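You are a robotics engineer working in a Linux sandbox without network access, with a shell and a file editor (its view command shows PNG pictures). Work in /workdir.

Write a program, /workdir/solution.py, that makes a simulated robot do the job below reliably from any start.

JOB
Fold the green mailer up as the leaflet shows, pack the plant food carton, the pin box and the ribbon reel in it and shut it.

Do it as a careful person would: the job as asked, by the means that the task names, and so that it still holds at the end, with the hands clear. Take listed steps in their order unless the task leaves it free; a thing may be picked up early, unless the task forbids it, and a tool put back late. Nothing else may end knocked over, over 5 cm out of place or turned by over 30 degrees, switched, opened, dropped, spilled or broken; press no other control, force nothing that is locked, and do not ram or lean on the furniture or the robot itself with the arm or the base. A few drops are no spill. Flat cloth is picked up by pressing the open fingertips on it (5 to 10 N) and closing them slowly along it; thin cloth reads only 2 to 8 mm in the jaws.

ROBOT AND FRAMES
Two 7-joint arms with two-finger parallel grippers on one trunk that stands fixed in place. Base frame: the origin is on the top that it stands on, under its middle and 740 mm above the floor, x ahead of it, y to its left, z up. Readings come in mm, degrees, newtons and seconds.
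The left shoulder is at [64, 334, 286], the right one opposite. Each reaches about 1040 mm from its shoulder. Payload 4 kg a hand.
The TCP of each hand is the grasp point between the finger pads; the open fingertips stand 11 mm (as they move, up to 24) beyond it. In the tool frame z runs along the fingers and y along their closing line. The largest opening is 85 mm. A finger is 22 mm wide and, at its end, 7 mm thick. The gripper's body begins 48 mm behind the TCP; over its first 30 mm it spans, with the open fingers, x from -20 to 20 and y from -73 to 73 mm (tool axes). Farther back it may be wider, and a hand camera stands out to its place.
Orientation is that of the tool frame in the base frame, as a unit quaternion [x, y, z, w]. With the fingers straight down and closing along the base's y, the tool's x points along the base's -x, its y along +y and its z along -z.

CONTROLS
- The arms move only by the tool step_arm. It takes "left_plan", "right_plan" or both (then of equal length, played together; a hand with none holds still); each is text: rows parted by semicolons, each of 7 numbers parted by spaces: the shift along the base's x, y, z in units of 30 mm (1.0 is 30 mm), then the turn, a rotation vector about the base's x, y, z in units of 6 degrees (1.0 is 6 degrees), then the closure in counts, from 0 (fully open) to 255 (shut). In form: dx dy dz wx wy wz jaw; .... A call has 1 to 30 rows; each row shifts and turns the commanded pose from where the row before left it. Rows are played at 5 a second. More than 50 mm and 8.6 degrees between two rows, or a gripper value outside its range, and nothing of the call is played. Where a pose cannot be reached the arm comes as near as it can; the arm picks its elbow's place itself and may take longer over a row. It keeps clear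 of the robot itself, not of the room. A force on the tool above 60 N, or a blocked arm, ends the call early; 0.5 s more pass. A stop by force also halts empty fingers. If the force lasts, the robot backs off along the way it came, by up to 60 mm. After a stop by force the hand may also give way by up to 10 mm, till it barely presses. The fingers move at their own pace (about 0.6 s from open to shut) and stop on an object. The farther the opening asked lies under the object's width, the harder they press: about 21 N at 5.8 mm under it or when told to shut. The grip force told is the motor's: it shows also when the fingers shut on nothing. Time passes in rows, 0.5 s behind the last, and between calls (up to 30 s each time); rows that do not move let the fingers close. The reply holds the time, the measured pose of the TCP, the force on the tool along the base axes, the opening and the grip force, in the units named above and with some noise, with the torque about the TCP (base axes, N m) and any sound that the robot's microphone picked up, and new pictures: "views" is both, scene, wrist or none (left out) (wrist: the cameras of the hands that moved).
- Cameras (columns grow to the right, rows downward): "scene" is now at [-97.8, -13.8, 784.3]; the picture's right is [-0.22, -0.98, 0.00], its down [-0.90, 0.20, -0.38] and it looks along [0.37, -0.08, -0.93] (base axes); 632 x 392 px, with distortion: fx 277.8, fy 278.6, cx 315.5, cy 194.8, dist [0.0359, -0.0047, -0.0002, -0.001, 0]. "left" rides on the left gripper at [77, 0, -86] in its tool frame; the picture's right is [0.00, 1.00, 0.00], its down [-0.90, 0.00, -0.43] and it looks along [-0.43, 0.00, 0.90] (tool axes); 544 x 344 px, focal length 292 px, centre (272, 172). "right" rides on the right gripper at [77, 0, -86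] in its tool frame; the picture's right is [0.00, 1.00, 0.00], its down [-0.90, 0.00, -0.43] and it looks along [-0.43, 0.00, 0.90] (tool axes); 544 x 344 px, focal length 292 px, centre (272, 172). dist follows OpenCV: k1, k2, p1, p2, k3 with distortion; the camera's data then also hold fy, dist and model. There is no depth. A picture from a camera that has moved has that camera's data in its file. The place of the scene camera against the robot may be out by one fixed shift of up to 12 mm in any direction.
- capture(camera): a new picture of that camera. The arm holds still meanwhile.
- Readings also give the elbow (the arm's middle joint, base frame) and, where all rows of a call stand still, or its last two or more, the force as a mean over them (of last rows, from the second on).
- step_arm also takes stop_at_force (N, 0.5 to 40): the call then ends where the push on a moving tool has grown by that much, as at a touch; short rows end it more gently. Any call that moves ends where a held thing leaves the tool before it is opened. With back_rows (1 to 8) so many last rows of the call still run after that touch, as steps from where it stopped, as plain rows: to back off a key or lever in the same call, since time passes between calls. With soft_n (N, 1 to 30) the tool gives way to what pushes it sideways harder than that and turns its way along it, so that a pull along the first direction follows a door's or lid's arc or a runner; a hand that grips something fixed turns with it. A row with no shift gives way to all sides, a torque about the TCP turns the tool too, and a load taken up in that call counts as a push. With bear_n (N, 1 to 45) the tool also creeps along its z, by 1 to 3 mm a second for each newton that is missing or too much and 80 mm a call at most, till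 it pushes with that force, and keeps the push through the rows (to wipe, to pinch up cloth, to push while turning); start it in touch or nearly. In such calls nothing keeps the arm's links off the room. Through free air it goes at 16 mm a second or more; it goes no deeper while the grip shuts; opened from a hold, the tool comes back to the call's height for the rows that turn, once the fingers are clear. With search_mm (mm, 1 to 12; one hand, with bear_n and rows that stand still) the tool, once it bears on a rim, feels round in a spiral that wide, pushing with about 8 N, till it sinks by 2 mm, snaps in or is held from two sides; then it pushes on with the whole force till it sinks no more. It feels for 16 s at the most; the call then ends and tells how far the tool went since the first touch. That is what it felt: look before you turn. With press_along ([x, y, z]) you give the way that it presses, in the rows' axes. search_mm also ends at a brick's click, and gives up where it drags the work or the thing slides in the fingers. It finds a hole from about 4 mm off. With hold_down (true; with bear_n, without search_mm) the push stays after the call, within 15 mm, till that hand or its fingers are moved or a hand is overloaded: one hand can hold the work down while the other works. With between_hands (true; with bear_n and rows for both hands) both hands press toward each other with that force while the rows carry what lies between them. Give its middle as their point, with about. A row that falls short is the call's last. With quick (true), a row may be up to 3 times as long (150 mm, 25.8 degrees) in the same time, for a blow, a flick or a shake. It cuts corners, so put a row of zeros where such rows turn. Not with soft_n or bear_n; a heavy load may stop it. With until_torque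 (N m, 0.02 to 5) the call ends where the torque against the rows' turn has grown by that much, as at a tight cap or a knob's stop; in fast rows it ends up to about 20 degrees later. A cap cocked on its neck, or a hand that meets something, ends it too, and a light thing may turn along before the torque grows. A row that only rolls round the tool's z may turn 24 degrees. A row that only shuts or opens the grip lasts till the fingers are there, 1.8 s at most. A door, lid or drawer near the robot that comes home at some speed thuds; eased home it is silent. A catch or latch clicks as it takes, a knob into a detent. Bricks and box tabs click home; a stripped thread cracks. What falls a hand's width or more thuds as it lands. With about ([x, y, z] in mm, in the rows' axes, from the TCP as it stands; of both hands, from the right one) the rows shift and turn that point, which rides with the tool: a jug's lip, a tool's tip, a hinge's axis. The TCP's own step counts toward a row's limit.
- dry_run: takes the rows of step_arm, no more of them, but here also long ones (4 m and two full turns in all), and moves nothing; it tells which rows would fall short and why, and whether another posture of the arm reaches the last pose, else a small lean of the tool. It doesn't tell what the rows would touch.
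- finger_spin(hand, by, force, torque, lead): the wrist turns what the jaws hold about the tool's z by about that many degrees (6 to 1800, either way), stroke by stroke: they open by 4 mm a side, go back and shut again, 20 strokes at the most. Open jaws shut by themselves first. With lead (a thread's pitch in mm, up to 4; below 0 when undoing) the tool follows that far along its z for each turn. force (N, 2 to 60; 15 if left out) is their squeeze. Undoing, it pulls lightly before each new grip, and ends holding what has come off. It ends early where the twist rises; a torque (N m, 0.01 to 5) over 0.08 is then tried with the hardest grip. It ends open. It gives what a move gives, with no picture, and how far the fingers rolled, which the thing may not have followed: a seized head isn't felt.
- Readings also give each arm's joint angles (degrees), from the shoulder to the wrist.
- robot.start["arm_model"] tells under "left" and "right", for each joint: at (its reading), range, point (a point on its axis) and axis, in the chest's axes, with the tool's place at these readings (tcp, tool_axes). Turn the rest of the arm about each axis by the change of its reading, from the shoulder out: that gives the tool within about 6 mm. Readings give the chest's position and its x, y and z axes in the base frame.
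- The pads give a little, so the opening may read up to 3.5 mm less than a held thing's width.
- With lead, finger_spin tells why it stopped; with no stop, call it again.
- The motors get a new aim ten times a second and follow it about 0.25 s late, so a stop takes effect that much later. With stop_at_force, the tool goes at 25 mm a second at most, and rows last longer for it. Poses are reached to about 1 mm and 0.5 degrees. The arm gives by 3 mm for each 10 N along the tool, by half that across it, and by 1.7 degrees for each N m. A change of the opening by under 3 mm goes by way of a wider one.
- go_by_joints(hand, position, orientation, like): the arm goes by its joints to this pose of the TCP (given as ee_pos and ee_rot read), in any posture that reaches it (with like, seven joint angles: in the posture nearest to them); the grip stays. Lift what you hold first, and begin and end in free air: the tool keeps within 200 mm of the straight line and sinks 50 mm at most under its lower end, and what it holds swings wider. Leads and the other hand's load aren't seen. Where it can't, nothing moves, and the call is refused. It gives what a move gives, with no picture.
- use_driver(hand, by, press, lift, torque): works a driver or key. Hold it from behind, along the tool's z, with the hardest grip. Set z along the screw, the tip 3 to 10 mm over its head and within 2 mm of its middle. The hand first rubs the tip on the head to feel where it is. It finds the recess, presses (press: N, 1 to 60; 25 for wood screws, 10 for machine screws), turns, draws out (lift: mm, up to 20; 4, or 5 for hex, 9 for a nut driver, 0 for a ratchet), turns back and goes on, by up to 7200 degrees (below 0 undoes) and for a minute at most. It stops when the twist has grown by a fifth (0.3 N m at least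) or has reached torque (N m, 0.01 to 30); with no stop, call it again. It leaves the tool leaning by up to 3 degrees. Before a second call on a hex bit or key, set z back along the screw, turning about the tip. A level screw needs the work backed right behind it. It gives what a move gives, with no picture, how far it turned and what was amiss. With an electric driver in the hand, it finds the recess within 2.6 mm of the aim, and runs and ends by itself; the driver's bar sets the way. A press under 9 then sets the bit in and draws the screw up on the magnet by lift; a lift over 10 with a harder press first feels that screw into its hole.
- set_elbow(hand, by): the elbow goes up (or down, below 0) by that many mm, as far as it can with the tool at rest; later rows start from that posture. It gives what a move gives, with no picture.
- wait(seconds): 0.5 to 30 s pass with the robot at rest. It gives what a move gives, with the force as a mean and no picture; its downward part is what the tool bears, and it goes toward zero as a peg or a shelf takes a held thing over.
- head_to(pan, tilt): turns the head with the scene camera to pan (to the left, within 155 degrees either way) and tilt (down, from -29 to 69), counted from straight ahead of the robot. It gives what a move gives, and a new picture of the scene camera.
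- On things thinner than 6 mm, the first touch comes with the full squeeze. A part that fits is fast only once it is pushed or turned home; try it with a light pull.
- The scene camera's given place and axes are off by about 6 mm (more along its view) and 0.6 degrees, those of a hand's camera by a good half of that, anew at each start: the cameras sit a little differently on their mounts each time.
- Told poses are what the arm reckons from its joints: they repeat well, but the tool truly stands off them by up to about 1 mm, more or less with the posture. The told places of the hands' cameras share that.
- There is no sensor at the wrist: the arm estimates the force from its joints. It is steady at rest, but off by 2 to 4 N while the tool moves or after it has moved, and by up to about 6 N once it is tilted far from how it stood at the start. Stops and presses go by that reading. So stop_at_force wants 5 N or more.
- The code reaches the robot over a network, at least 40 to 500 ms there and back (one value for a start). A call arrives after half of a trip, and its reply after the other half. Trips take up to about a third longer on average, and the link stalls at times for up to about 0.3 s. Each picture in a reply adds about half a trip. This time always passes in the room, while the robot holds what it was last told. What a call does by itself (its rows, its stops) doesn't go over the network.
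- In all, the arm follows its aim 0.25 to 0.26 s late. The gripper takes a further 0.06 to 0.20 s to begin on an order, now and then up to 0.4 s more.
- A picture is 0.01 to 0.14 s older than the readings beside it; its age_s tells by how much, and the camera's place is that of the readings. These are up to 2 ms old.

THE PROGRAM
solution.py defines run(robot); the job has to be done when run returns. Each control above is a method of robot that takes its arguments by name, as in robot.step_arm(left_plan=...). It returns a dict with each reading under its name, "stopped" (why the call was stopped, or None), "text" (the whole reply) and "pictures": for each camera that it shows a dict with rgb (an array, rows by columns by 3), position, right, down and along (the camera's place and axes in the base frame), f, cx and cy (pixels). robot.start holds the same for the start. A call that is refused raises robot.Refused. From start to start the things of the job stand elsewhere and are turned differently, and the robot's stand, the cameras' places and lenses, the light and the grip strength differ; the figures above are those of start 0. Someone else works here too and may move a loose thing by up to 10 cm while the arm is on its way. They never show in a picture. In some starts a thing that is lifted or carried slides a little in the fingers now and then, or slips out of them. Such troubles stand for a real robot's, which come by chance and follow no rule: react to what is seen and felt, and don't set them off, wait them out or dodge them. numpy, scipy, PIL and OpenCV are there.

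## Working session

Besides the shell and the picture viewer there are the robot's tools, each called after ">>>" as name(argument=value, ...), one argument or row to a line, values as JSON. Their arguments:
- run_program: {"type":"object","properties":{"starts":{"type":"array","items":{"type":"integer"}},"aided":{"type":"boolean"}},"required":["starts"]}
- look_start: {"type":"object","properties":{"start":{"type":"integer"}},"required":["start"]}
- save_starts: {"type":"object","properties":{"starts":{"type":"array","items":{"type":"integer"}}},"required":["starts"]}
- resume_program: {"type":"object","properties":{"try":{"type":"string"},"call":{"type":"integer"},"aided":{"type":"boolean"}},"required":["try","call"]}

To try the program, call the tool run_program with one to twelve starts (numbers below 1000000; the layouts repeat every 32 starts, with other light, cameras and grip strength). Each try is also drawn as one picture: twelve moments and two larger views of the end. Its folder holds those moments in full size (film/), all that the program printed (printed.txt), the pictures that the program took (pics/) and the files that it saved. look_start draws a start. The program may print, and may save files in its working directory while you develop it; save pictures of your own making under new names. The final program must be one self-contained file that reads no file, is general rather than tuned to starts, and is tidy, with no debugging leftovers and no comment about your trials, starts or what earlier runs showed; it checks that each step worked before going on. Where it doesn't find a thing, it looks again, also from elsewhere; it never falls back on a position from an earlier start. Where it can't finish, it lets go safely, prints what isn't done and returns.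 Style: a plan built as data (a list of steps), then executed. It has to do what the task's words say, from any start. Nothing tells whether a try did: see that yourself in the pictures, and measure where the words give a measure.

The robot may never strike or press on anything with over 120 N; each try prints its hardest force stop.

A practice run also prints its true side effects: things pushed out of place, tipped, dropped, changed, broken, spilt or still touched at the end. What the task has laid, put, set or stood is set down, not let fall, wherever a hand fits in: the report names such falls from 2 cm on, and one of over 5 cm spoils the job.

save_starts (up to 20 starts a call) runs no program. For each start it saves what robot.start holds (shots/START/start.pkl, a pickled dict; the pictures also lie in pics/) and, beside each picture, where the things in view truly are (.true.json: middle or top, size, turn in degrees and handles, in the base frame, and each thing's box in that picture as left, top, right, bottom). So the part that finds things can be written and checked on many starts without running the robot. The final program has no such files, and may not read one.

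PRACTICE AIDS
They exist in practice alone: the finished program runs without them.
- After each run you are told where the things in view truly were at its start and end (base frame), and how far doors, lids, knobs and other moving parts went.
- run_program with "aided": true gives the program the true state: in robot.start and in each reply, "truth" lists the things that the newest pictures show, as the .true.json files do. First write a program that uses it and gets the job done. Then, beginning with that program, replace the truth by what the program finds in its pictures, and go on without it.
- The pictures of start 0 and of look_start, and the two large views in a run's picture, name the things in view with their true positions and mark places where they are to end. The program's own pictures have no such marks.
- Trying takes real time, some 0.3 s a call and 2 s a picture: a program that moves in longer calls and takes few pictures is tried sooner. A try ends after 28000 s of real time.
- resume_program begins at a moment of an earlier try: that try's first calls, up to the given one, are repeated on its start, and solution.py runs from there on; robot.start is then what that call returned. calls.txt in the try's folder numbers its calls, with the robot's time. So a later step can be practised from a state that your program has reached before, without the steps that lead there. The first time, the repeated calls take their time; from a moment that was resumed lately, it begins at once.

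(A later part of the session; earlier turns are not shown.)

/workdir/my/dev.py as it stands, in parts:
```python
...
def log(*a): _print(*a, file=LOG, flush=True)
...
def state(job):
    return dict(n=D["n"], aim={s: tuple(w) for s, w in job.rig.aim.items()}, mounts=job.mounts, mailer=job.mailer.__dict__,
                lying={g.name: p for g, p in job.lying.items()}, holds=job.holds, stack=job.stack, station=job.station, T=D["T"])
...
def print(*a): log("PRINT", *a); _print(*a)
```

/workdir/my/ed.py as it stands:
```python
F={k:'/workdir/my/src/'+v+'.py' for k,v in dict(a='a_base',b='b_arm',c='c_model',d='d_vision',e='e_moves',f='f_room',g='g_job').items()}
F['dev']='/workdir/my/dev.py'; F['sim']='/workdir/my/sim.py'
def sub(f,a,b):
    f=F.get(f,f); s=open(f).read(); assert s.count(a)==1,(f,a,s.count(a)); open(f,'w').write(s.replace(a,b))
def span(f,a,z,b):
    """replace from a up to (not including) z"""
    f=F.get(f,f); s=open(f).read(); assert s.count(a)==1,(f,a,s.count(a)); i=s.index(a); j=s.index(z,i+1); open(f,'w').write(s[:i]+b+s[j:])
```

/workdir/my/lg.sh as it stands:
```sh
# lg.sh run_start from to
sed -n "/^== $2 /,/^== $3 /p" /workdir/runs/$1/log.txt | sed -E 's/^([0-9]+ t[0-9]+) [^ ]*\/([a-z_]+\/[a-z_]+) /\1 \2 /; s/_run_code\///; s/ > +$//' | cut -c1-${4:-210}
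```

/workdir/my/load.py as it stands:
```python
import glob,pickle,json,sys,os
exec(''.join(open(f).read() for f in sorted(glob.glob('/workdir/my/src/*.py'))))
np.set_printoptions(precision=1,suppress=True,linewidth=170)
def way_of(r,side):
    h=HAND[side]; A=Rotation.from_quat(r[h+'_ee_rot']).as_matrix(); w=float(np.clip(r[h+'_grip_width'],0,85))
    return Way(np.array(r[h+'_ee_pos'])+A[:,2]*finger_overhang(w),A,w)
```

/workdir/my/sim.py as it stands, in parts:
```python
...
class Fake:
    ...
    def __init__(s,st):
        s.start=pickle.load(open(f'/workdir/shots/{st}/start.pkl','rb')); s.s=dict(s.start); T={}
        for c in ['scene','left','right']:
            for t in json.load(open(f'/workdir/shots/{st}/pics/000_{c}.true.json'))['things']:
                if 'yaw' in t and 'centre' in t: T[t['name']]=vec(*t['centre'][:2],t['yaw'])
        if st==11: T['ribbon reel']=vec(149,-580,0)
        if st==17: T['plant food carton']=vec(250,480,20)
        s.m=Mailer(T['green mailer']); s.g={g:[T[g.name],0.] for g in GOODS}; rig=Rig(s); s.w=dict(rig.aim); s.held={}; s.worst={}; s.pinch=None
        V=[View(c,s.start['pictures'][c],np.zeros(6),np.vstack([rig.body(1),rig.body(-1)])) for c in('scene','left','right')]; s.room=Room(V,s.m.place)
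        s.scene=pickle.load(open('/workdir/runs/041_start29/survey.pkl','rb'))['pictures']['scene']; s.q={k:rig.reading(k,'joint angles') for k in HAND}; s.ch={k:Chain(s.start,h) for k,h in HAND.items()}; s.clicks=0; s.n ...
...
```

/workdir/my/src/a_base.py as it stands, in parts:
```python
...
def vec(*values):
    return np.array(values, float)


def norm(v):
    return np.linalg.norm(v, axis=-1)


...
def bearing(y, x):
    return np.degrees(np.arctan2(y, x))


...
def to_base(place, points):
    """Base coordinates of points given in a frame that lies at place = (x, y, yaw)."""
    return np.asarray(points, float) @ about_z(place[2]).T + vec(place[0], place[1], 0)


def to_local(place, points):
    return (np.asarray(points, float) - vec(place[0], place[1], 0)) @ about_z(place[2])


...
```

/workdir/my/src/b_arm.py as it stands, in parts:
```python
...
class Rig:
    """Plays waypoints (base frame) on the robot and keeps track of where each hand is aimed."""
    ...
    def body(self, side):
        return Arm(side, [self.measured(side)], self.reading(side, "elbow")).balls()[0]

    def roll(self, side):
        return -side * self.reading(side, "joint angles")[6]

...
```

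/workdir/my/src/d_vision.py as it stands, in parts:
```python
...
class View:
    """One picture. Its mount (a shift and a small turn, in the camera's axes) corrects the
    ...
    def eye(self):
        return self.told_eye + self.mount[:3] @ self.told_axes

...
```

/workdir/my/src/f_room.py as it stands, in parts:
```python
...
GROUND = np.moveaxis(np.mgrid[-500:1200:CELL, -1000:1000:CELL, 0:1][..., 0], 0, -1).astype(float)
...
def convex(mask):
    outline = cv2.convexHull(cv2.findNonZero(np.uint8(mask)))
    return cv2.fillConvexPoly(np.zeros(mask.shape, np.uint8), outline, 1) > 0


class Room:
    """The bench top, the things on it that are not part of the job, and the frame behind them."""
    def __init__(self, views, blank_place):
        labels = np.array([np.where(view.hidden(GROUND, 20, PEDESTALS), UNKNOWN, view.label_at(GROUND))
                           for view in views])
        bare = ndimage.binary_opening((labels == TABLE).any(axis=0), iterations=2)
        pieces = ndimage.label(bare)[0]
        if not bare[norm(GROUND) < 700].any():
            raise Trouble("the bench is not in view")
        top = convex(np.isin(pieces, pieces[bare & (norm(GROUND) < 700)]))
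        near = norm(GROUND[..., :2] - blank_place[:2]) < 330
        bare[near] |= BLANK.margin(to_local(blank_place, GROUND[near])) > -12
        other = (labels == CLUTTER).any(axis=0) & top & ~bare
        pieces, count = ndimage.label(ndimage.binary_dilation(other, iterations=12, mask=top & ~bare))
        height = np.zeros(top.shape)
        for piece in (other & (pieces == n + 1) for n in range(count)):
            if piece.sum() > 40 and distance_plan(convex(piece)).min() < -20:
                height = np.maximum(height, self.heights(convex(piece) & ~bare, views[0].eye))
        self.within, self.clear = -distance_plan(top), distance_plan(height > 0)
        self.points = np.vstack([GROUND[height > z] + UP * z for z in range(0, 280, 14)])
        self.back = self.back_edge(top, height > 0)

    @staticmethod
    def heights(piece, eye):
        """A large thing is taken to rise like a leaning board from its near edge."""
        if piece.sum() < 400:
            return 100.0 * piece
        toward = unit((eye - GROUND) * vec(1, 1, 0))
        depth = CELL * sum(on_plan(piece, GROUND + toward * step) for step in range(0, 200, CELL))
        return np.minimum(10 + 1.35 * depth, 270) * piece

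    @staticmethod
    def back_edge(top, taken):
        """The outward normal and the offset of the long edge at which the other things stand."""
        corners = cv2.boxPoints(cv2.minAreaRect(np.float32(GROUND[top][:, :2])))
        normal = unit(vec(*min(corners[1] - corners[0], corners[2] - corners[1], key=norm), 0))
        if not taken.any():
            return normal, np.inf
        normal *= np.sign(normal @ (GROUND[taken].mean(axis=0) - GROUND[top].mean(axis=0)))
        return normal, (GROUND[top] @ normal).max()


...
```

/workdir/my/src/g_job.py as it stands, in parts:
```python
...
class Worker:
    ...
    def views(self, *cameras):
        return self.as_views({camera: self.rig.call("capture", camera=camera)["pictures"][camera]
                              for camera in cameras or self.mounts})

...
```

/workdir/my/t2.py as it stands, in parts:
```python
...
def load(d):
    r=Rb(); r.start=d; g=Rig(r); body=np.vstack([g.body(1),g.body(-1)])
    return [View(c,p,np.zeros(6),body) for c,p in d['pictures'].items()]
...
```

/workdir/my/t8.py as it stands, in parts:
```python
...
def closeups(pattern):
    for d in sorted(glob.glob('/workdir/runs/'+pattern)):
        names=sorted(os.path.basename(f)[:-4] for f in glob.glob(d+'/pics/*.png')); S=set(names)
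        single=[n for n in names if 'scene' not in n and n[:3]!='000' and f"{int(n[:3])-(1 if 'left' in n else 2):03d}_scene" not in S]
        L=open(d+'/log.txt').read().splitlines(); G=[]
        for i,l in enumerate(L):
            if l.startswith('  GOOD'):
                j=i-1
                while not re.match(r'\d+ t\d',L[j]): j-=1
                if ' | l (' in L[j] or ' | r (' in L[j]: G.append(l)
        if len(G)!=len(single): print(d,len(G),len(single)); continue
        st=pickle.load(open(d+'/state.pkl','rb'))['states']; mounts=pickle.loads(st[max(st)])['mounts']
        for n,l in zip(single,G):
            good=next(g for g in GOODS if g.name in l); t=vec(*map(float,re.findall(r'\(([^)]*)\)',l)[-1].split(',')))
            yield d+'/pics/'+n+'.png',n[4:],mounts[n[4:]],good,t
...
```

```bash
cd /workdir; sh my/lg.sh 050_start19 16 17 230 | head -30; sh my/lg.sh 050_start0 16 17 200 | head -22;  sh my/lg.sh 049_start0 16 17 200 | head -20; cat /tmp/all.txt
```

```text
== 16 pack the plant food carton (call 237, cpu 13)
238 t379 keep_hold/let_go | l (91,-26,101) F(1,1,-1) w30
239 t380 travel/fly | l (135,-45,215) F(1,0,-1) w85
  FIT 0.83 (241,31,91) err[-1.8, 0.6, 0.7] L=-4/-1 LWT=83/90 LIW=96/89 RWT=83/90 RIW=96/89
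243 t384 travel/fly | l (418,-174,369) F(0,-1,0) w85
244 DRY every row is in reach
245 t390 travel/fly | r (-597,215,114) F(-2,2,-2) w79 >  @env=-320,-600,40,84,0  
246 t392 travel/fly | r J (0,0,0) q(-70,16,45,134,-26,45,-23) like(-73,44,-27,-21)
247 t394 travel/fly | r J (0,0,0) q(-88,14,23,134,-19,42,-33) like(-90,22,-20,-31)
248 t395 travel/fly | r J (0,0,0) q(-104,14,3,133,-13,40,-40) like(-107,0,-12,-42)
  GOOD plant food carton (51,-565,22) (50,-564,22)
250 t397 pick/close_in | r (-594,201,29) F(-1,2,-1) w79
  GOOD plant food carton (52,-565,22) (50,-564,22)
  GRASP plant food carton right (51,-565,5) (-104,264,5,0,10,-54)
252 t398 close_on/close_on | r (-593,198,6) F(-1,2,0) w79
253 t401 close_on/close_on | r (-593,198,30) F(0,3,-3) w50 >  @pla=51,-564,33,22,0  
254 t408 travel/fly | r (-353,-148,81) F(-2,0,-3) w50 >  @pla=393,-320,84,177,0  
255 t412 travel/fly | r (0,-25,112) F(0,2,-3) w50 >  @pla=266,31,115,-89,0  
256 t414 travel/fly | r J (0,0,0) q(47,36,-26,97,22,62,9) like(48,-26,22,9)
257 t416 travel/fly | r J (0,0,0) q(64,33,1,98,5,59,25) like(64,0,5,24)
258 t417 pack/transfer | r (0,-2,85) F(-2,1,-1) w50 >  @pla=243,31,88,-89,0  
259 t420 transfer/put | r (1,0,9) F(-2,1,4) w50 >  @pla=241,31,12,-89,0 L=-5  
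260 t424 put/release | r (0,-25,112) F(-1,2,-3) w57 >  @gre=267,31,105,91,1 @pla=265,32,114,-89,1 FW=84 LWT=90 L=-2  
261 t427 travel/fly | l (134,-44,215) F(0,1,0) w85 | r (-135,-44,207) F(0,2,-4) w62 >  @gre=287,-106,201,1,4 @pla=288,-104,210,-179,4 BW=82 FW=82 LIW=103 RIW=103 LWT=76 RWT=76  
262 t429 travel/fly | r J (0,1,-8) q(41,11,1,111,-4,63,-38) like(41,0,-4,-38) >  LIW=106 RIW=106 LWT=73 RWT=73  
  FIT 0.00 (239,37,90) err[-47.6, 142.8, 88.7] FW=86/81 BW=86/81 LWT=83/72 LIW=96/107 RWT=83/72 RIW=96/107
  FIT 0.05 (379,-130,65) err[91.7, -24.3, 64.0] FW=86/81 BW=86/81 LWT=83/72 LIW=96/107 RWT=83/72 RIW=96/107
PRINT pack the plant food carton: the mailer does not look as it should
266 t431 recover | l (135,-46,218) F(0,0,1) w85 >  @gre=288,-106,206,1,4 @pla=288,-104,215,-179,4 BW=75 FW=75 LIW=101 RIW=99 LBE=89 RFE=89 LWT=48 RWT=48  
267 t432 recover | r (-136,-45,214) F(-2,2,-4) w76 >  @gre=288,-106,209,1,4 @pla=287,-104,219,-179,5 LIW=103 RIW=103 LWT=44 RWT=45  
== 16 pack the plant food carton (call 251, cpu 13)
252 t437 keep_hold/let_go | l (92,-24,100) F(0,-1,-2) w30
253 t439 travel/fly | l (135,-45,215) F(-1,0,-1) w85
254 t440 travel/fly | l J (0,0,0) q(33,6,1,117,-4,62,-30) like(33,0,-4,-31)
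  FIT 0.83 (242,30,90) err[-2.3, -0.4, 0.3] LWT=83/90 LIW=96/89 RWT=83/90 RIW=96/89
258 t444 travel/fly | l (420,-170,371) F(1,0,-1) w85
259 DRY every row is in reach
260 t449 travel/fly | r (-554,-9,114) F(2,0,0) w79
261 t451 travel/fly | r J (0,0,1) q(-25,18,15,126,4,43,44) like(-25,15,4,44)
262 t452 travel/fly | r J (0,0,1) q(-36,18,1,126,10,44,36) like(-37,0,10,36)
  GOOD plant food carton (232,-526,7) (234,-528,-173)
264 t454 pick/close_in | r (-555,8,30) F(3,1,0) w79
  GOOD plant food carton (232,-526,7) (234,-528,-173)
  GRASP plant food carton right (232,-526,5) (-40,297,5,0,10,47)
266 t456 close_on/close_on | r (-556,12,6) F(1,-1,0) w79
267 t458 close_on/close_on | r (-556,12,31) F(3,0,-2) w50 >  @pla=233,-526,33,-173,0  
268 t465 travel/fly | r (-1,-25,112) F(3,1,-2) w50 >  @pla=267,30,113,-90,0  
269 t467 travel/fly | r J (0,0,0) q(62,32,-2,98,7,59,22) like(64,0,5,24)
270 t468 pack/transfer | r (0,-2,86) F(1,1,1) w50 >  @pla=244,31,87,-89,0  
271 t472 transfer/put | r (1,0,10) F(1,-1,5) w50 >  @pla=241,31,12,-89,0  
272 t476 put/release | r (0,-26,112) F(2,2,-2) w56 >  @gre=269,31,104,90,1 @pla=268,31,114,-90,1 FW=84  
273 t479 travel/fly | l (134,-44,215) F(-1,2,-2) w85 | r (-135,-44,207) F(3,2,0) w61 >  @gre=288,-107,200,0,5 @pla=287,-106,210,-180,5 BW=82 LIW=98 RIW=98 LWT=81 RWT=81  
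== 16 pack the plant food carton (call 218, cpu 11)
219 t384 keep_hold/let_go | l (92,-25,100) F(0,1,0) w30
220 t386 travel/fly | l (135,-44,214) F(-1,0,-1) w85
  FIT 0.83 (242,32,91) err[-1.4, 0.6, 0.6] LWT=83/76 LIW=96/103 RWT=83/80 RIW=96/100
224 t390 travel/fly | l (417,-173,370) F(0,0,-1) w85
225 DRY every row is in reach
226 t395 travel/fly | r (-556,-6,113) F(1,0,1) w79
  GOOD plant food carton (233,-527,7) (234,-528,-173)
228 t397 pick/close_in | r (-558,10,28) F(1,1,2) w79
  GOOD plant food carton (233,-526,7) (234,-528,-173)
  GRASP plant food carton right (233,-527,5) (-40,298,5,0,10,47)
230 t399 close_on/close_on | r (-558,14,5) F(1,2,1) w79
231 t401 close_on/close_on | r (-558,14,30) F(1,0,0) w50 >  @pla=233,-526,34,-173,0  
232 t408 travel/fly | r (0,-26,111) F(0,-1,1) w50 >  @pla=267,32,114,-89,0  
233 t409 pack/transfer | r (0,-2,86) F(0,-2,2) w50 >  @pla=243,32,89,-89,0  
234 t413 transfer/put | r (1,0,8) F(1,1,2) w50 >  @gre=243,32,2,90,0 @pla=241,32,12,-89,0  
235 t416 put/release | r (0,-26,112) F(2,2,-1) w58 >  @gre=242,34,2,91,0 FW=84  
236 t419 travel/fly | l (135,-45,215) F(0,-1,-2) w85 | r (-135,-45,216) F(2,0,0) w85
  FIT 0.79 (240,34,91) err[-2.3, -0.3, 0.5] LWT=83/76 LIW=96/103 RWT=83/80 RIW=96/100
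== 17 pack the pin box (call 239, cpu 12)
0 step 24 calls 391 J 38 t 689 cpu 19 parks 2 {'0strainT': 4}
1 step 24 calls 381 J 34 t 643 cpu 24 parks 2 {'0strainT': 13, '0roomT': 47}
2 step 24 calls 376 J 28 t 631 cpu 22 parks 2 {'0strainT': 5}
3 step 24 calls 387 J 33 t 675 cpu 26 parks 2 {'0strainT': 2}
4 step 24 calls 400 J 36 t 705 cpu 25 parks 2 {}
5 step 24 calls 402 J 44 t 708 cpu 38 parks 2 {}
6 step 24 calls 409 J 35 t 724 cpu 45 parks 3 {}
7 step 24 calls 400 J 35 t 708 cpu 36 parks 2 {'2gapT': 2}
8 step 24 calls 399 J 36 t 695 cpu 35 parks 2 {}
10 step 24 calls 395 J 34 t 684 cpu 28 parks 2 {'2gapT': 5}
11 step 24 calls 385 J 35 t 693 cpu 20 parks 1 {}
12 step 24 calls 380 J 32 t 645 cpu 23 parks 2 {}
13 step 24 calls 376 J 28 t 632 cpu 30 parks 2 {'0strainT': 2, '2strain': 4}
14 step 24 calls 398 J 35 t 690 cpu 30 parks 2 {}
15 step 24 calls 395 J 31 t 689 cpu 25 parks 2 {'2gapT': 3}
16 step 24 calls 396 J 30 t 679 cpu 26 parks 3 {}
17 step 24 calls 397 J 34 t 702 cpu 25 parks 2 {}
18 step 24 calls 394 J 41 t 691 cpu 21 parks 2 {}
19 step 24 calls 385 J 35 t 669 cpu 18 parks 2 {}
20 step 24 calls 403 J 30 t 687 cpu 30 parks 3 {}
22 step 24 calls 404 J 30 t 699 cpu 38 parks 3 {}
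24 step 24 calls 391 J 29 t 669 cpu 32 parks 2 {'0strainT': 12, '0roomT': 29, '2strain': 7}
25 step 24 calls 389 J 39 t 685 cpu 30 parks 2 {'2strain': 3}
27 step 24 calls 375 J 28 t 629 cpu 33 parks 2 {'0strainT': 11, '0roomT': 18}
28 step 24 calls 393 J 31 t 682 cpu 29 parks 2 {'2gapT': 3}
29 step 24 calls 414 J 36 t 729 cpu 36 parks 3 {'13room': 3}
30 step 24 calls 383 J 34 t 653 cpu 35 parks 2 {}
31 step 24 calls 390 J 27 t 657 cpu 35 parks 3 {'0strainT': 15, '0roomT': 65}
```

```bash
cd /workdir && cat > /tmp/p.py <<'E'
import re,glob,pickle
exec(open('/workdir/my/load.py').read())
for d in sorted(glob.glob('runs/04[49]_*')+glob.glob('runs/050_*')):
    S=pickle.load(open(d+'/state.pkl','rb')); A=dict(S.get('arm') or [])
    if not A: continue
    cur=None
    for l in open(d+'/log.txt'):
        if 'GRASP' in l: 
            cur=l.split()[1][:3]; first=None
        m=cur and re.match(r'(\d+) t.*@'+cur+r'=([-\d,]+)',l)
        if m:
            r=A[int(m[1])]; h='left' if '| l ' in l else 'right'; v=np.array(m[2].split(','),float); R=Rotation.from_quat(r[h+'_ee_rot']).as_matrix()
            loc=(v[:3]-r[h+'_ee_pos'])@R
            if first is None: first=loc; print(d[5:],cur,loc.round(),end='; ') if abs(loc[0])>5 else 0
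            elif norm(loc-first)>3 or v[4]>3: print('\n  ',d[5:],cur,m[1],l.split()[2],(loc-first).round(),'tilt',v[4],end='')
        if 'put' in l: cur=None
E
python3 /tmp/p.py; echo; for s in 9 6 5 12; do sh my/lg.sh 050_start$s 23 25 200 | grep FIT | head -3; done;  sh my/lg.sh 050_start10 2 3 230 | grep -n -B3 -A6 blocked; grep -h '@lea' runs/050_start10/log.txt | cut -c1-220
```

```text
049_start26 pla [-6. -0. 17.]; 
   049_start3 pin 34 run_code/clear_bench/park/transfer [ 0. -1. 16.] tilt 0.0
   049_start3 pin 35 code/clear_bench/park/transfer/put [-1.  1. 15.] tilt 0.0
   049_start3 pla 239 _run_code/pack/transfer/travel/fly [ 2. -0.  5.] tilt 0.0
   049_start3 pla 240 _run_code/pack/transfer/travel/fly [1. 0. 5.] tilt 0.0
   049_start3 pla 241 le_as_main/_run_code/pack/transfer [ 1. -0.  5.] tilt 0.0
   049_start3 pla 242 s_main/_run_code/pack/transfer/put [1. 0. 5.] tilt 0.0
   049_start7 pin 286 _run_code/pack/transfer/travel/fly [-2.  1.  4.] tilt 2.0
   049_start7 pin 287 le_as_main/_run_code/pack/transfer [-1.  2.  4.] tilt 2.0
   049_start7 pin 288 s_main/_run_code/pack/transfer/put [-1.  2.  4.] tilt 0.0
   050_start14 pin 28 ear_bench/park/transfer/travel/fly [-62.  43.  74.] tilt 0.0
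   050_start2 pla 33 ear_bench/park/transfer/travel/fly [-46. -35.  51.] tilt 0.0050_start26 pla [-6. -0. 16.]; 
  FIT 0.74 (237,32,90) err[-1.0, -1.0, 0.4] L=79/96 T=85/82 LWT=91/88 LIW=95/92
  FIT 0.76 (237,32,90) err[-1.9, -1.0, 0.4] L=81/96 T=85/82 LWT=91/88 LIW=95/92
  FIT 0.75 (237,32,90) err[-1.8, -1.0, 0.4] L=80/96 T=85/82 LWT=90/88 LIW=95/92
  FIT 0.76 (238,27,91) err[-1.6, -0.2, 0.0] BW=87/84 L=80/96 T=85/82 LWT=91/88 LIW=95/91
  FIT 0.77 (238,27,91) err[-1.6, 0.1, 0.0] BW=87/84 L=80/96 T=85/82 LWT=91/88 LIW=95/91
  FIT 0.76 (239,27,91) err[-1.4, -1.1, 0.1] BW=87/84 L=80/96 T=85/82 LWT=91/88 LIW=95/91
  FIT 0.79 (233,37,93) err[-1.7, 0.6, 0.8] BW=87/84 L=82/96 LWT=91/87 LIW=95/92
  FIT 0.79 (233,37,93) err[-1.8, 0.9, 0.8] BW=87/84 L=81/96 LWT=91/87
  FIT 0.79 (233,37,93) err[-1.7, 1.2, 0.8] BW=87/84 L=81/96 LWT=91/87
  FIT 0.74 (236,30,92) err[-2.1, -1.0, -0.0] BW=87/84 L=79/96 T=86/83 LIW=94/92
  FIT 0.75 (236,30,92) err[-2.1, -0.7, -0.0] BW=87/84 L=82/96 T=86/83 LIW=94/92
  FIT 0.75 (236,30,92) err[-1.8, -0.6, 0.0] BW=87/84 L=79/96 T=86/83 LIW=94/92
1-== 2 slide the blank to the middle (call 40, cpu 6)
2-  FIT 0.05 (133,156,280) err[47.4, -9.6, -6.6] 
3-  FIT 0.95 (86,169,287) err[0.4, 2.9, 0.4] 
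4:42 t74 travel/fly | l (-17,168,54) F(1,1,0) w0 | r (101,62,81) F(-2,2,10) w10 (9.6 g0) >  @gre=26,210,2,-44,0 @lea=477,244,135,-150,1 stopped in row 17 (right hand): the arm was blocked (hand on something outside); the commanded p
5:PRINT slide the blank to the middle: stopped in row 17 (right hand): the arm was blocked (hand on something outside); the commanded pose is now the measured one
6-43 t77 recover | l (-8,204,135) F(1,1,-1) w10 (9.9 g0) >  @lea=475,246,133,-151,0  
7-44 t79 recover | r (123,83,130) F(1,0,-1) w16 >  @lea=484,262,133,-152,0  
8-  FIT 0.07 (87,165,287) err[60.9, -45.6, -29.8] 
9-  FIT 0.96 (25,213,317) err[-0.7, 2.3, -0.4] 
10-46 t83 travel/fly | l (10,243,52) F(2,1,-1) w0 | r (37,77,46) F(0,1,0) w0 >  @gre=24,217,2,-39,0  
11-47 t90 slide_blank/drag | l (20,233,6) F(-1,4,10) w0 | r (131,108,6) F(-6,-3,11) w0 >  @gre=75,160,2,-23,0  
21 t41 ear_bench/park/transfer/travel/fly | r (381,257,39) F(0,0,1) w44 >  @pin=462,-159,40,-160,0 @lea=580,135,133,-104,0  
28 t51 /transfer/pick/close_in/travel/fly | r (311,95,114) F(-1,0,0) w83 >  @gre=86,166,2,-73,0 @lea=486,147,133,-127,0  
42 t74 n_code/slide_blank/drag/travel/fly | l (-17,168,54) F(1,1,0) w0 | r (101,62,81) F(-2,2,10) w10 (9.6 g0) >  @gre=26,210,2,-44,0 @lea=477,244,135,-150,1 stopped in row 17 (right hand): the arm was blocked (hand on s
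43 t77 n_module_as_main/_run_code/recover | l (-8,204,135) F(1,1,-1) w10 (9.9 g0) >  @lea=475,246,133,-151,0  
44 t79 n_module_as_main/_run_code/recover | r (123,83,130) F(1,0,-1) w16 >  @lea=484,262,133,-152,0  
167 t308 up/stand_clear/go_aside/travel/fly | l (460,-184,370) F(-1,-1,0) w85 | r (-440,-211,370) F(0,-1,0) w85 >  @lea=585,303,133,-151,0  
```

```bash
cd /workdir && sh my/lg.sh 050_start10 1 2 200; ls runs/050_start10/pics | grep png | head -30 | tr '\n' ' '; cat my/sheet.py
```

```text
== 1 make room on the bench (call 8, cpu 3)
9 t18 clear_bench/find
  GOOD plant food carton (313,411,127) (315,410,126)
  GOOD pin box (139,-164,72) (138,-167,-108)
  GOOD ribbon reel (287,-125,0) (288,-129,87)
12 DRY every row is in reach
13 t25 travel/fly | r (284,-39,111) F(0,2,2) w74
14 t27 travel/fly | r J (0,0,0) q(55,23,-16,124,8,54,-5) like(56,-15,8,-5)
15 t28 travel/fly | r J (0,0,0) q(66,22,-2,124,2,54,2) like(68,0,2,3)
  GOOD pin box (136,-168,72) (138,-167,-108)
17 t30 pick/close_in | r (314,-58,30) F(0,1,2) w74
  GOOD pin box (136,-168,72) (138,-167,-108)
  GRASP pin box right (136,-168,7) (67,291,7,0,20,4)
19 t32 close_on/close_on | r (322,-62,7) F(-1,0,2) w74
20 t35 close_on/close_on | r (321,-62,32) F(1,2,-1) w44 >  @pin=136,-166,33,-108,0  
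21 t41 travel/fly | r (381,257,39) F(0,0,1) w44 >  @pin=462,-159,40,-160,0 @lea=580,135,133,-104,0  
22 t42 park/transfer | r (381,257,23) F(0,0,1) w44 >  @pin=462,-160,24,-160,0  
23 t43 transfer/put | r (381,257,7) F(1,0,7) w44 >  @pin=462,-159,8,-160,0  
24 t46 put/release | r (381,258,41) F(0,1,0) w52
25 t47 clear_bench/park | r (375,295,110) F(2,0,0) w73
  GOOD pin box (460,-158,20) (462,-159,-160)
27 DRY every row is in reach
28 t51 travel/fly | r (311,95,114) F(-1,0,0) w83 >  @gre=86,166,2,-73,0 @lea=486,147,133,-127,0  
29 t53 travel/fly | r J (0,0,0) q(42,17,0,127,0,36,-41) like(42,0,0,-42)
  GOOD ribbon reel (288,-127,0) (288,-129,87)
31 t55 pick/close_in | r (313,95,28) F(-1,-1,0) w83
  GOOD ribbon reel (289,-128,0) (288,-129,87)
  GRASP ribbon reel right (288,-127,4) (42,306,4,0,0,-42)
33 t57 close_on/close_on | r (312,96,4) F(0,-1,1) w83
34 t59 close_on/close_on | r (313,96,29) F(-1,-1,-1) w54 >  @rib=289,-127,34,87,0  
35 t62 travel/fly | r (498,232,35) F(-1,-2,0) w54 >  @rib=461,-280,40,106,0  
36 t63 park/transfer | r (498,231,19) F(0,-1,2) w54 >  @rib=460,-279,24,106,0  
37 t65 transfer/put | r (498,232,3) F(-1,0,2) w54 >  @rib=461,-279,8,106,0  
38 t67 put/release | r (498,232,38) F(-1,0,0) w63
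39 t69 clear_bench/park | r (498,231,114) F(0,1,-2) w82
  GOOD ribbon reel (460,-278,0) (461,-279,106)
== 2 slide the blank to the middle (call 40, cpu 6)
000_left.png 000_right.png 000_scene.png 001_scene.png 008_scene.png 009_left.png 010_right.png 011_scene.png 012_left.png 013_right.png 019_right.png 022_right.png 032_right.png 037_right.png 039_right.png 049_right.png 050_scene.png 055_scene.png 060_scene.png 067_scene.png 073_scene.png 078_scene.png 083_scene.png 087_scene.png 088_left.png 089_right.png 091_scene.png 092_left.png 093_right.png 111_scene.png import sys
from PIL import Image
def sheet(paths,out,cols=3,scale=1.0):
    ims=[Image.open(p).convert('RGB') for p in paths]
    ims=[i.resize((int(i.width*scale),int(i.height*scale)),Image.LANCZOS) for i in ims]
    w=max(i.width for i in ims);h=max(i.height for i in ims)
    rows=(len(ims)+cols-1)//cols
    S=Image.new('RGB',(w*cols,h*rows))
    for k,i in enumerate(ims): S.paste(i,((k%cols)*w,(k//cols)*h))
    S.save(out)
if __name__=='__main__':
    sheet(sys.argv[4:],sys.argv[1],int(sys.argv[2]),float(sys.argv[3]))
```

View /workdir/runs/050_start10/film.png

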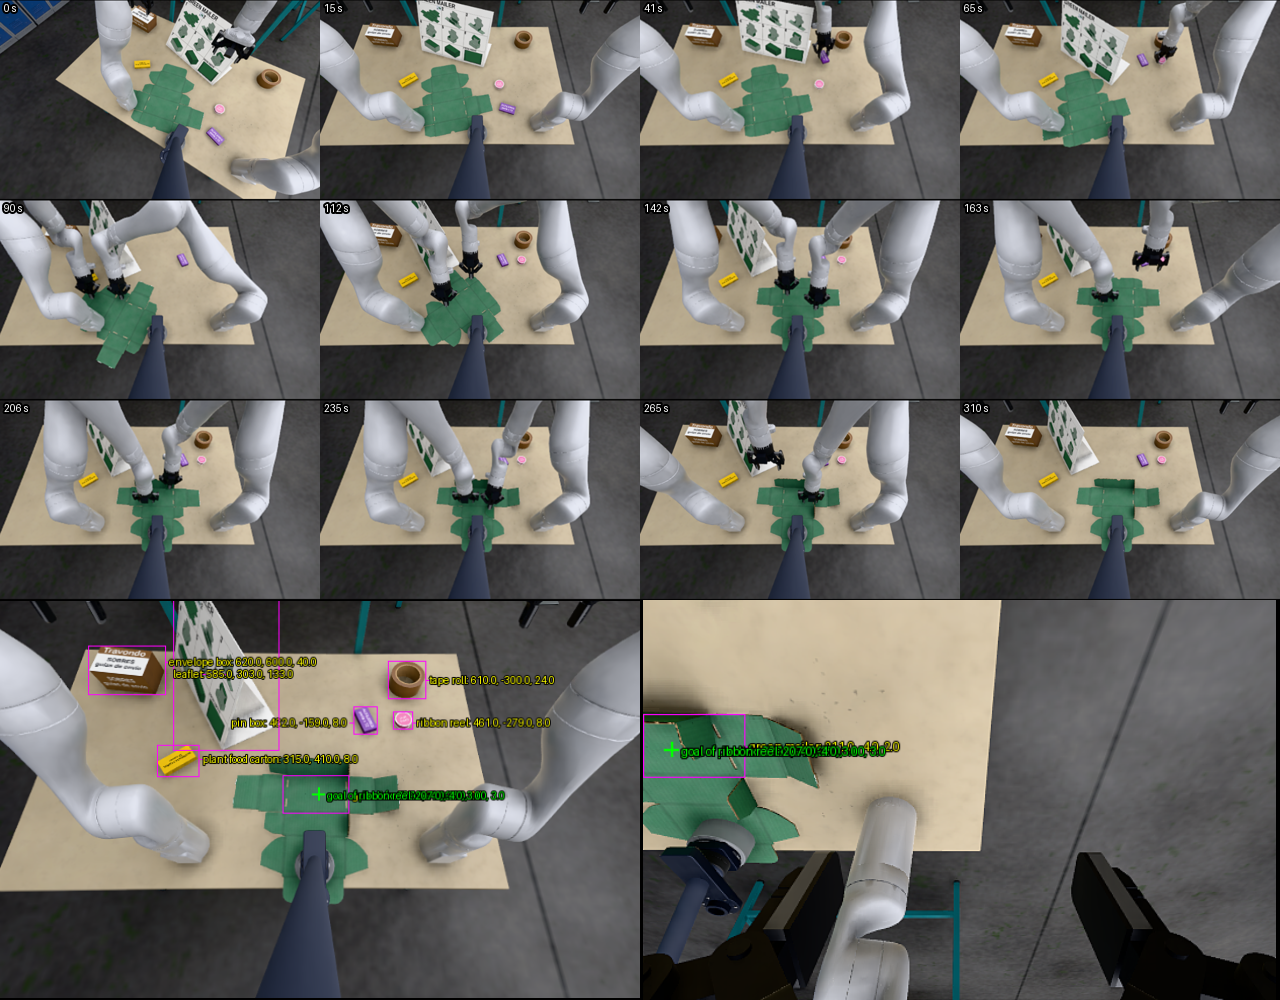

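```bash
cd /workdir && sh my/lg.sh 050_start10 3 8 190 | grep -v " J " | cut -c1-190 | head -75; for s in 0 2 5 6 9 12 14 15 19 21 26; do sh my/lg.sh 050_start$s 7 8 170 | grep fold_front_ear | head -2; done
```

```text
== 3 fold the front wall up (call 77, cpu 11)
78 t158 travel/fly | l (66,31,110) F(-1,-2,0) w60
79 t163 keep_hold/take_hold | l (66,33,16) F(0,-2,0) w60
80 t164 keep_hold/take_hold | l (65,32,2) F(-1,2,15) w62
81 t166 keep_hold/press | l (65,32,2) F(1,3,26) w65
82 t167 keep_hold/press | l (65,33,1) F(2,2,34) w68
83 t168 travel/fly | (l F(2,3,34)) | r (-22,-145,100) F(-1,1,2) w0
84 t172 bend/lift | (l F(2,3,34)) | r (-22,-135,-1) F(2,-5,1) w0
85 t174 bend/lift | (l F(2,4,34)) | r (-22,-99,53) F(0,-6,2) w0 >  @gre=210,-5,2,88,0 FW=62  
86 t179 fold_front_wall/bend | (l F(2,4,34)) | r (-67,-21,32) F(-1,-7,12) w0 >  RFE=-13 FW=142 LFE=-13  
87 t186 fold_front_wall/bend | (l F(2,4,34)) | r (-66,-20,30) F(-1,-6,8) w0 >  RFE=-23 FW=145 LFE=-23  
88 t188 fold_front_wall/bend | (l F(2,3,34)) | r (-66,-19,30) F(-1,-6,8) w0
89 t190 fold_front_wall/bend | (l F(2,3,34)) | r (-72,-85,91) F(0,0,0) w0 >  RFE=-10 LFE=-10 FW=86  
90 t192 travel/fly | (l F(1,4,35)) | r (-136,-45,215) F(2,0,-1) w85
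  FIT 0.95 (211,-6,88) err[0.1, -0.7, 0.2] 
== 4 fold the first front ear in (call 94, cpu 12)
95 t196 travel/fly | (l F(1,2,35)) | r (-131,-122,102) F(0,1,-1) w0
96 t199 fold_front_ear | (l F(2,3,34)) | r (-128,-38,35) F(-2,-3,-1) w0 >  RFE=45 FW=88  
97 t206 fold_front_ear | (l F(1,3,34)) | r (-61,-44,35) F(-1,0,1) w0 >  RFE=161 FW=69  
98 t208 fold_front_ear | (l F(2,3,33)) | r (-105,-30,111) F(0,0,0) w0 >  RFE=92  
99 t209 travel/fly | (l F(2,3,33)) | r (-135,-45,215) F(0,0,-1) w85
  FIT 0.94 (212,-5,88) err[0.5, -0.5, 0.3] 
== 5 crease the first inner wall (call 102, cpu 12)
103 t212 travel/fly | (l F(2,4,34)) | r (-249,0,104) F(1,-1,2) w0
104 t216 crease_inner_wall/lift | (l F(1,4,33)) | r (-241,0,3) F(-14,-3,5) w0
105 t218 crease_inner_wall/lift | (l F(1,3,33)) | r (-198,0,65) F(-7,-1,10) w0 >  RIW=65 RWT=4  
106 t220 crease_inner_wall | (l F(1,3,33)) | r (-206,0,102) F(0,-1,0) w0 >  RIW=30 RWT=0  
107 t222 travel/fly | (l F(0,3,32)) | r (-134,-45,216) F(-1,0,0) w85
  FIT 0.95 (212,-6,88) err[0.7, -0.5, 0.3] 
== 6 fold the first back ear in (call 110, cpu 13)
111 t224 travel/fly | (l F(1,3,32)) | r (-155,79,105) F(-1,-3,1) w0
112 t227 bend/lift | (l F(1,4,32)) | r (-147,79,5) F(-13,-3,8) w0
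113 t230 bend/lift | (l F(1,4,33)) | r (-121,79,49) F(-10,0,9) w0 >  RBE=59  
114 t235 fold_back_ear/bend | (l F(2,3,33)) | r (-61,78,19) F(-2,-1,3) w0 >  RBE=160  
115 t238 fold_back_ear/bend | (l F(2,3,33)) | r (-61,78,19) F(-1,-1,3) w0
116 t240 fold_back_ear/bend | (l F(1,3,33)) | r (-105,72,78) F(0,-1,0) w0 >  RBE=91  
117 t242 travel/fly | (l F(2,3,33)) | r (-136,-45,215) F(1,1,0) w85
  FIT 0.96 (212,-5,88) err[0.8, -0.0, 0.3] RBE=124/91
== 7 fold the second front ear in (call 120, cpu 13)
121 t245 keep_hold/let_go | l (65,32,13) F(-1,-2,0) w60 >  stopped in row 4 (left hand): the held thing left the tool; the commanded pose is now the measured one 
122 t247 let_go/after_stop | l (67,32,110) F(-2,-2,0) w60 | r (-136,-45,215) F(1,0,1) w85
123 t249 travel/fly | l (136,-45,215) F(-2,-1,-1) w85
  FIT 0.93 (212,-5,88) err[1.2, -0.2, 0.2] RBE=124/91
127 t251 travel/fly | r (-66,32,111) F(1,0,1) w60
128 t256 keep_hold/take_hold | r (-67,32,17) F(0,0,1) w60
129 t257 keep_hold/take_hold | r (-66,32,3) F(-2,1,19) w63
130 t258 keep_hold/press | r (-66,32,3) F(-3,1,30) w66
131 t260 keep_hold/press | r (-66,32,3) F(-3,2,34) w67
132 t262 travel/fly | l (132,-117,112) F(0,0,-1) w0 | (r F(-1,0,7)) >  stopped in row 5 (left hand): the force on the tool passed its limit at 60 N (the readings are from after the stop); th
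PRINT fold the second front ear in: stopped in row 5 (left hand): the force on the tool passed its limit at 60 N (the readings are from after the stop); the commanded pose is now the measure
133 t263 recover | l (131,-121,143) F(0,0,-2) w10 (9.9 g0) | (r F(-1,0,7))
134 t265 travel/fly | l (135,-44,215) F(0,-2,-2) w85 | (r F(-1,0,8))
  FIT 0.91 (212,-5,88) err[1.2, 0.2, 0.2] RBE=124/91
138 t267 keep_hold/press | r (-66,32,3) F(-2,2,20) w64
139 t268 keep_hold/press | r (-66,32,3) F(-2,2,31) w66
140 t269 keep_hold/press | r (-66,32,3) F(-2,3,34) w68
141 t271 travel/fly | l (130,-127,109) F(0,0,15) w0 | (r F(-2,2,34))
142 t272 fold_front_ear | l (126,-143,101) F(-3,-1,0) w0 | (r F(0,2,10)) >  stopped in row 4 (left hand): the force on the tool passed its limit at 88 N (the readings are from after the stop
PRINT fold the second front ear in: stopped in row 4 (left hand): the force on the tool passed its limit at 88 N (the readings are from after the stop); the commanded pose is now the measure
143 t274 recover | l (127,-142,143) F(-1,-2,-2) w10 (9.9 g0) | (r F(0,1,9))
144 t276 travel/fly | l (135,-44,214) F(-1,-1,0) w85 | (r F(0,1,9))
  FIT 0.92 (212,-5,88) err[1.3, 0.2, 0.2] RBE=124/91
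148 t278 keep_hold/press | r (-66,32,3) F(-1,2,20) w64
149 t280 keep_hold/press | r (-66,32,2) F(-1,1,30) w68
150 t282 keep_hold/press | r (-65,32,2) F(-3,3,37) w67
151 t284 travel/fly | l (130,-127,109) F(1,1,18) w0 | (r F(-2,4,36))
152 t285 fold_front_ear | l (128,-140,102) F(-1,1,0) w0 | (r F(0,0,9)) >  stopped in row 4 (left hand): the force on the tool passed its limit at 68 N (the readings are from after the stop);
PRINT fold the second front ear in: stopped in row 4 (left hand): the force on the tool passed its limit at 68 N (the readings are from after the stop); the commanded pose is now the measure
153 t287 recover | l (128,-141,144) F(-2,-1,-1) w10 (9.9 g0) | (r F(0,0,10))
154 t289 travel/fly | l (135,-44,216) F(0,-2,-1) w85 | (r F(0,0,11))
  FIT 0.92 (212,-4,88) err[1.2, 0.6, 0.3] RBE=124/91
158 t291 keep_hold/press | r (-66,32,3) F(0,1,20) w65
159 t292 keep_hold/press | r (-65,32,2) F(-1,2,27) w67
160 t294 keep_hold/press | r (-65,32,2) F(-2,4,39) w68
161 t296 travel/fly | l (129,-127,110) F(0,0,16) w0 | (r F(-2,3,38))
113 t209 fold_front_ear | l (129,-39,35) F(2,1,-1) w0 | (r F(-1,4,38)) >  LFE=45 FW=87  
114 t216 fold_front_ear | l (62,-43,35) F(0,0,-1) w0 | (r F(-3,3,34)) >  LFE=160 FW=70  
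124 t230 fold_front_ear | l (129,-39,35) F(1,-2,-2) w0 | (r F(-3,3,36)) >  LFE=46 FW=89  
125 t236 fold_front_ear | l (62,-44,36) F(0,2,0) w0 | (r F(-4,2,37)) >  LFE=160 FW=69  
117 t250 fold_front_ear | l (128,-38,35) F(-1,-2,-1) w0 | (r F(0,4,37)) >  LFE=46 FW=88  
118 t256 fold_front_ear | l (62,-44,35) F(-1,0,1) w0 | (r F(0,2,36)) >  LFE=160 FW=70  
153 t343 fold_front_ear | l (129,-39,34) F(1,1,-2) w0 | (r F(-4,2,34)) >  LFE=46 FW=87  
154 t350 fold_front_ear | l (62,-43,35) F(-2,3,0) w0 | (r F(-4,2,34)) >  LFE=160 FW=70  
125 t244 fold_front_ear | l (128,-40,35) F(2,-2,-1) w0 | (r F(0,2,33)) >  LFE=45 FW=88  
126 t250 fold_front_ear | l (62,-44,35) F(0,1,2) w0 | (r F(0,2,34)) >  LFE=161 FW=70  
113 t243 fold_front_ear | l (128,-38,35) F(1,-1,0) w0 | (r F(-2,2,34)) >  LFE=47 FW=88  
114 t249 fold_front_ear | l (62,-42,35) F(-1,3,0) w0 | (r F(-2,2,34)) >  LFE=159 FW=71  
156 t285 fold_front_ear | l (128,-39,35) F(2,1,-2) w0 | (r F(-2,2,32)) >  LFE=44 FW=88  
157 t292 fold_front_ear | l (62,-43,35) F(2,3,0) w0 | (r F(-2,3,31)) >  LFE=160 FW=68  
151 t356 fold_front_ear | l (128,-39,35) F(2,-1,0) w0 | (r F(-2,5,32)) >  LFE=46 FW=88  
152 t363 fold_front_ear | l (62,-43,36) F(1,1,3) w0 | (r F(-3,4,32)) >  LFE=160 FW=70  
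99 t173 fold_front_ear | l (128,-39,35) F(3,-1,0) w0 | (r F(-4,3,36)) >  LFE=46 FW=89  
100 t179 fold_front_ear | l (62,-43,35) F(1,0,2) w0 | (r F(-4,3,36)) >  LFE=161 FW=70  
129 t307 fold_front_ear | l (128,-39,35) F(4,1,-1) w0 | (r F(-1,3,35)) >  LFE=45 FW=89  
130 t313 fold_front_ear | l (61,-44,35) F(0,1,0) w0 | (r F(-2,3,34)) >  LFE=162 FW=70  
139 t282 fold_front_ear | l (128,-38,35) F(3,-2,-2) w0 | (r F(-1,5,33)) >  LFE=45 FW=88  
140 t288 fold_front_ear | l (62,-43,35) F(2,2,0) w0 | (r F(0,4,33)) >  LFE=159 FW=69  
```

```bash
cd /workdir && cat my/load.py; head -c 600 runs/050_start10/pics/008_scene.json; python3 - <<'E'
import sys; sys.path.insert(0,'/workdir/my')
from ed import *
sub('f',"self.heights(convex(piece) & ~bare, views[0].eye))","self.heights(convex(piece) & ~bare, views[0].eye))")
span('f',"    @staticmethod\n    def heights","    @staticmethod\n    def back_edge",'''    @staticmethod
    def heights(piece, eye):
        """A large thing is taken for a board that leans back from the edge that faces the eye."""
        if piece.sum() < 400:
            return 100.0 * piece
        corners = cv2.approxPolyDP(cv2.convexHull(np.float32(GROUND[piece][:, :2])), 15, True)[:, 0]
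        ends = np.stack([corners, np.roll(corners, -1, axis=0)], axis=1)
        first, last = ends[np.linalg.det(ends - eye[:2]).argmin()]
        along, depth, _ = np.moveaxis(to_local(vec(*first, bearing(*(last - first)[::-1])), GROUND), -1, 0)
        board = (abs(depth - 105) < 105) & (abs(along - norm(last - first) / 2) < norm(last - first) / 2 + depth / 8)
        return np.clip(10 + 1.35 * depth, 10, 280) * (piece | board)

''')
E
cat > my/t10.py <<'E'
"""room model against the true leaflet: t10.py pattern"""
import sys,glob,pickle,json,re
exec(open('/workdir/my/load.py').read())
from PIL import Image
def pic(f): p=json.load(open(f[:-3]+'json')); p['rgb']=np.array(Image.open(f).convert('RGB')); return p
ims=[]; seen=set()
for d in sorted(glob.glob('/workdir/runs/'+sys.argv[1]))[::-1]:
    st=int(d.split('start')[1])%32
    S=pickle.load(open(d+'/state.pkl','rb'))
    if not S.get('looks') or not S.get('arm'): continue
    F=sorted(glob.glob(d+'/pics/*.png'))[3:7]; r=S['arm'][0][1]
    class Rb: start=r
    rig=Rig(Rb); L=S['looks'][0]; mounts={c:m for c,n,m,a in L['views']}
    V=[View(c,pic(f),m,a) for f,(c,n,m,a) in zip(F[1:],L['views'])]+[View('scene',pic(F[0]),mounts['scene'],np.vstack([rig.body(1),rig.body(-1)]))]
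    t=None
    for c in ('scene','left','right'):
        for x in json.load(open(f'/workdir/shots/{st}/pics/000_{c}.true.json'))['things']:
            if x['name']=='leaflet': t=x
    if t is None: continue
    pl=vec(*t['centre'][:2],t['yaw']); B=to_base(pl,np.array([(x,-96+193*k,265*k) for x in np.linspace(-210,210,15) for k in np.linspace(0,1,10)]))
    o=d[-11:]
    for vs in (V[3:],V):
        room=Room(vs,L['true'][0]); dist=cKDTree(room.points).query(B)[0]; o+=f' | worst {dist.max():.0f} at {to_local(pl,B[dist.argmax()]).round()} {B[dist.argmax()].round()}'
    print(o)
    if st in seen: continue
    seen.add(st); im=np.full((400,500,3),255,np.uint8); px=lambda P:np.int32(np.stack([250-P[...,1]/3.3,290-P[...,0]/3.3],-1))
    for p in GROUND[room.within>0]: cv2.circle(im,tuple(px(p).tolist()),2,(200,220,235),-1)
    for p in room.points: cv2.circle(im,tuple(px(p).tolist()),2,(int(220-p[2]*0.7),)*3,-1)
    cv2.polylines(im,[px(B[[0,9,-1,-10]])],True,(0,0,255),1); cv2.putText(im,str(st),(5,20),0,0.7,0); ims.append(im)
while len(ims)%3: ims.append(ims[0]*0)
cv2.imwrite('/tmp/plan.png',np.vstack([np.hstack(ims[i:i+3]) for i in range(0,len(ims),3)]))
E
python3 my/t10.py '0[45]*'
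```

```text
import glob,pickle,json,sys,os
exec(''.join(open(f).read() for f in sorted(glob.glob('/workdir/my/src/*.py'))))
np.set_printoptions(precision=1,suppress=True,linewidth=170)
def way_of(r,side):
    h=HAND[side]; A=Rotation.from_quat(r[h+'_ee_rot']).as_matrix(); w=float(np.clip(r[h+'_grip_width'],0,85))
    return Way(np.array(r[h+'_ee_pos'])+A[:,2]*finger_overhang(w),A,w)
{"position": [-97.8, -0.1, 783.2], "right": [-0.0013, -1.0, 0.0], "down": [-0.9326, 0.0012, -0.3609], "along": [0.3609, -0.0005, -0.9326], "f": 286.4, "cx": 315.5, "cy": 194.8, "fy": 287.2, "dist": [0.0359, -0.0047, -0.0002, -0.001, 0], "model": "radial", "age_s": 0.05}/050_start6 | worst 28 at [-210.  -10.  118.] [588.  60. 118.] | worst 18 at [-210.  -96.    0.] [504.  77.   0.]
050_start26 | worst 10 at [-210.  -75.   29.] [347. -50.  29.] | worst 13 at [-120.   76.  236.] [515.  -2. 236.]
050_start21 | worst 22 at [-210.  -96.    0.] [359.  -8.   0.] | worst 22 at [-210.  -96.    0.] [359.  -8.   0.]
050_start15 | worst 21 at [-210.  -96.    0.] [399. 433.   0.] | worst 21 at [-210.  -96.    0.] [399. 433.   0.]
050_start14 | worst 19 at [210. -53.  59.] [ 491. -127.   59.] | worst 19 at [210. -53.  59.] [ 491. -127.   59.]
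050_start10 | worst 13 at [ 30.  76. 236.] [628.  85. 236.] | worst 13 at [ 30.  76. 236.] [628.  85. 236.]
/049_start7 | worst 248 at [-210.   97.  265.] [556. 596. 265.] | worst 15 at [210. -96.   0.] [479. 140.   0.]
/049_start6 | worst 30 at [-210.  -10.  118.] [588.  60. 118.] | worst 18 at [-210.  -96.    0.] [504.  77.   0.]
/049_start4 | worst 14 at [-180.   97.  265.] [596. 465. 265.] | worst 14 at [-180.   97.  265.] [596. 465. 265.]
049_start29 | worst 16 at [-210.  -96.    0.] [354.  70.   0.] | worst 16 at [-210.  -96.    0.] [354.  70.   0.]
049_start26 | worst 11 at [120.  76. 236.] [ 690. -166.  236.] | worst 16 at [-210.   97.  265.] [464.  75. 265.]
049_start21 | worst 22 at [-210.  -96.    0.] [359.  -8.   0.] | worst 12 at [-30.  76. 236.] [607. -23. 236.]
049_start17 | worst 22 at [150.  97. 265.] [613.  -3. 265.] | worst 22 at [150.  97. 265.] [613.  -3. 265.]Traceback (most recent call last):
  File "/workdir/my/t10.py", line 9, in <module>
    S=pickle.load(open(d+'/state.pkl','rb'))
                  ~~~~^^^^^^^^^^^^^^^^^^^^^
FileNotFoundError: [Errno 2] No such file or directory: '/workdir/runs/042_start26/state.pkl'
```

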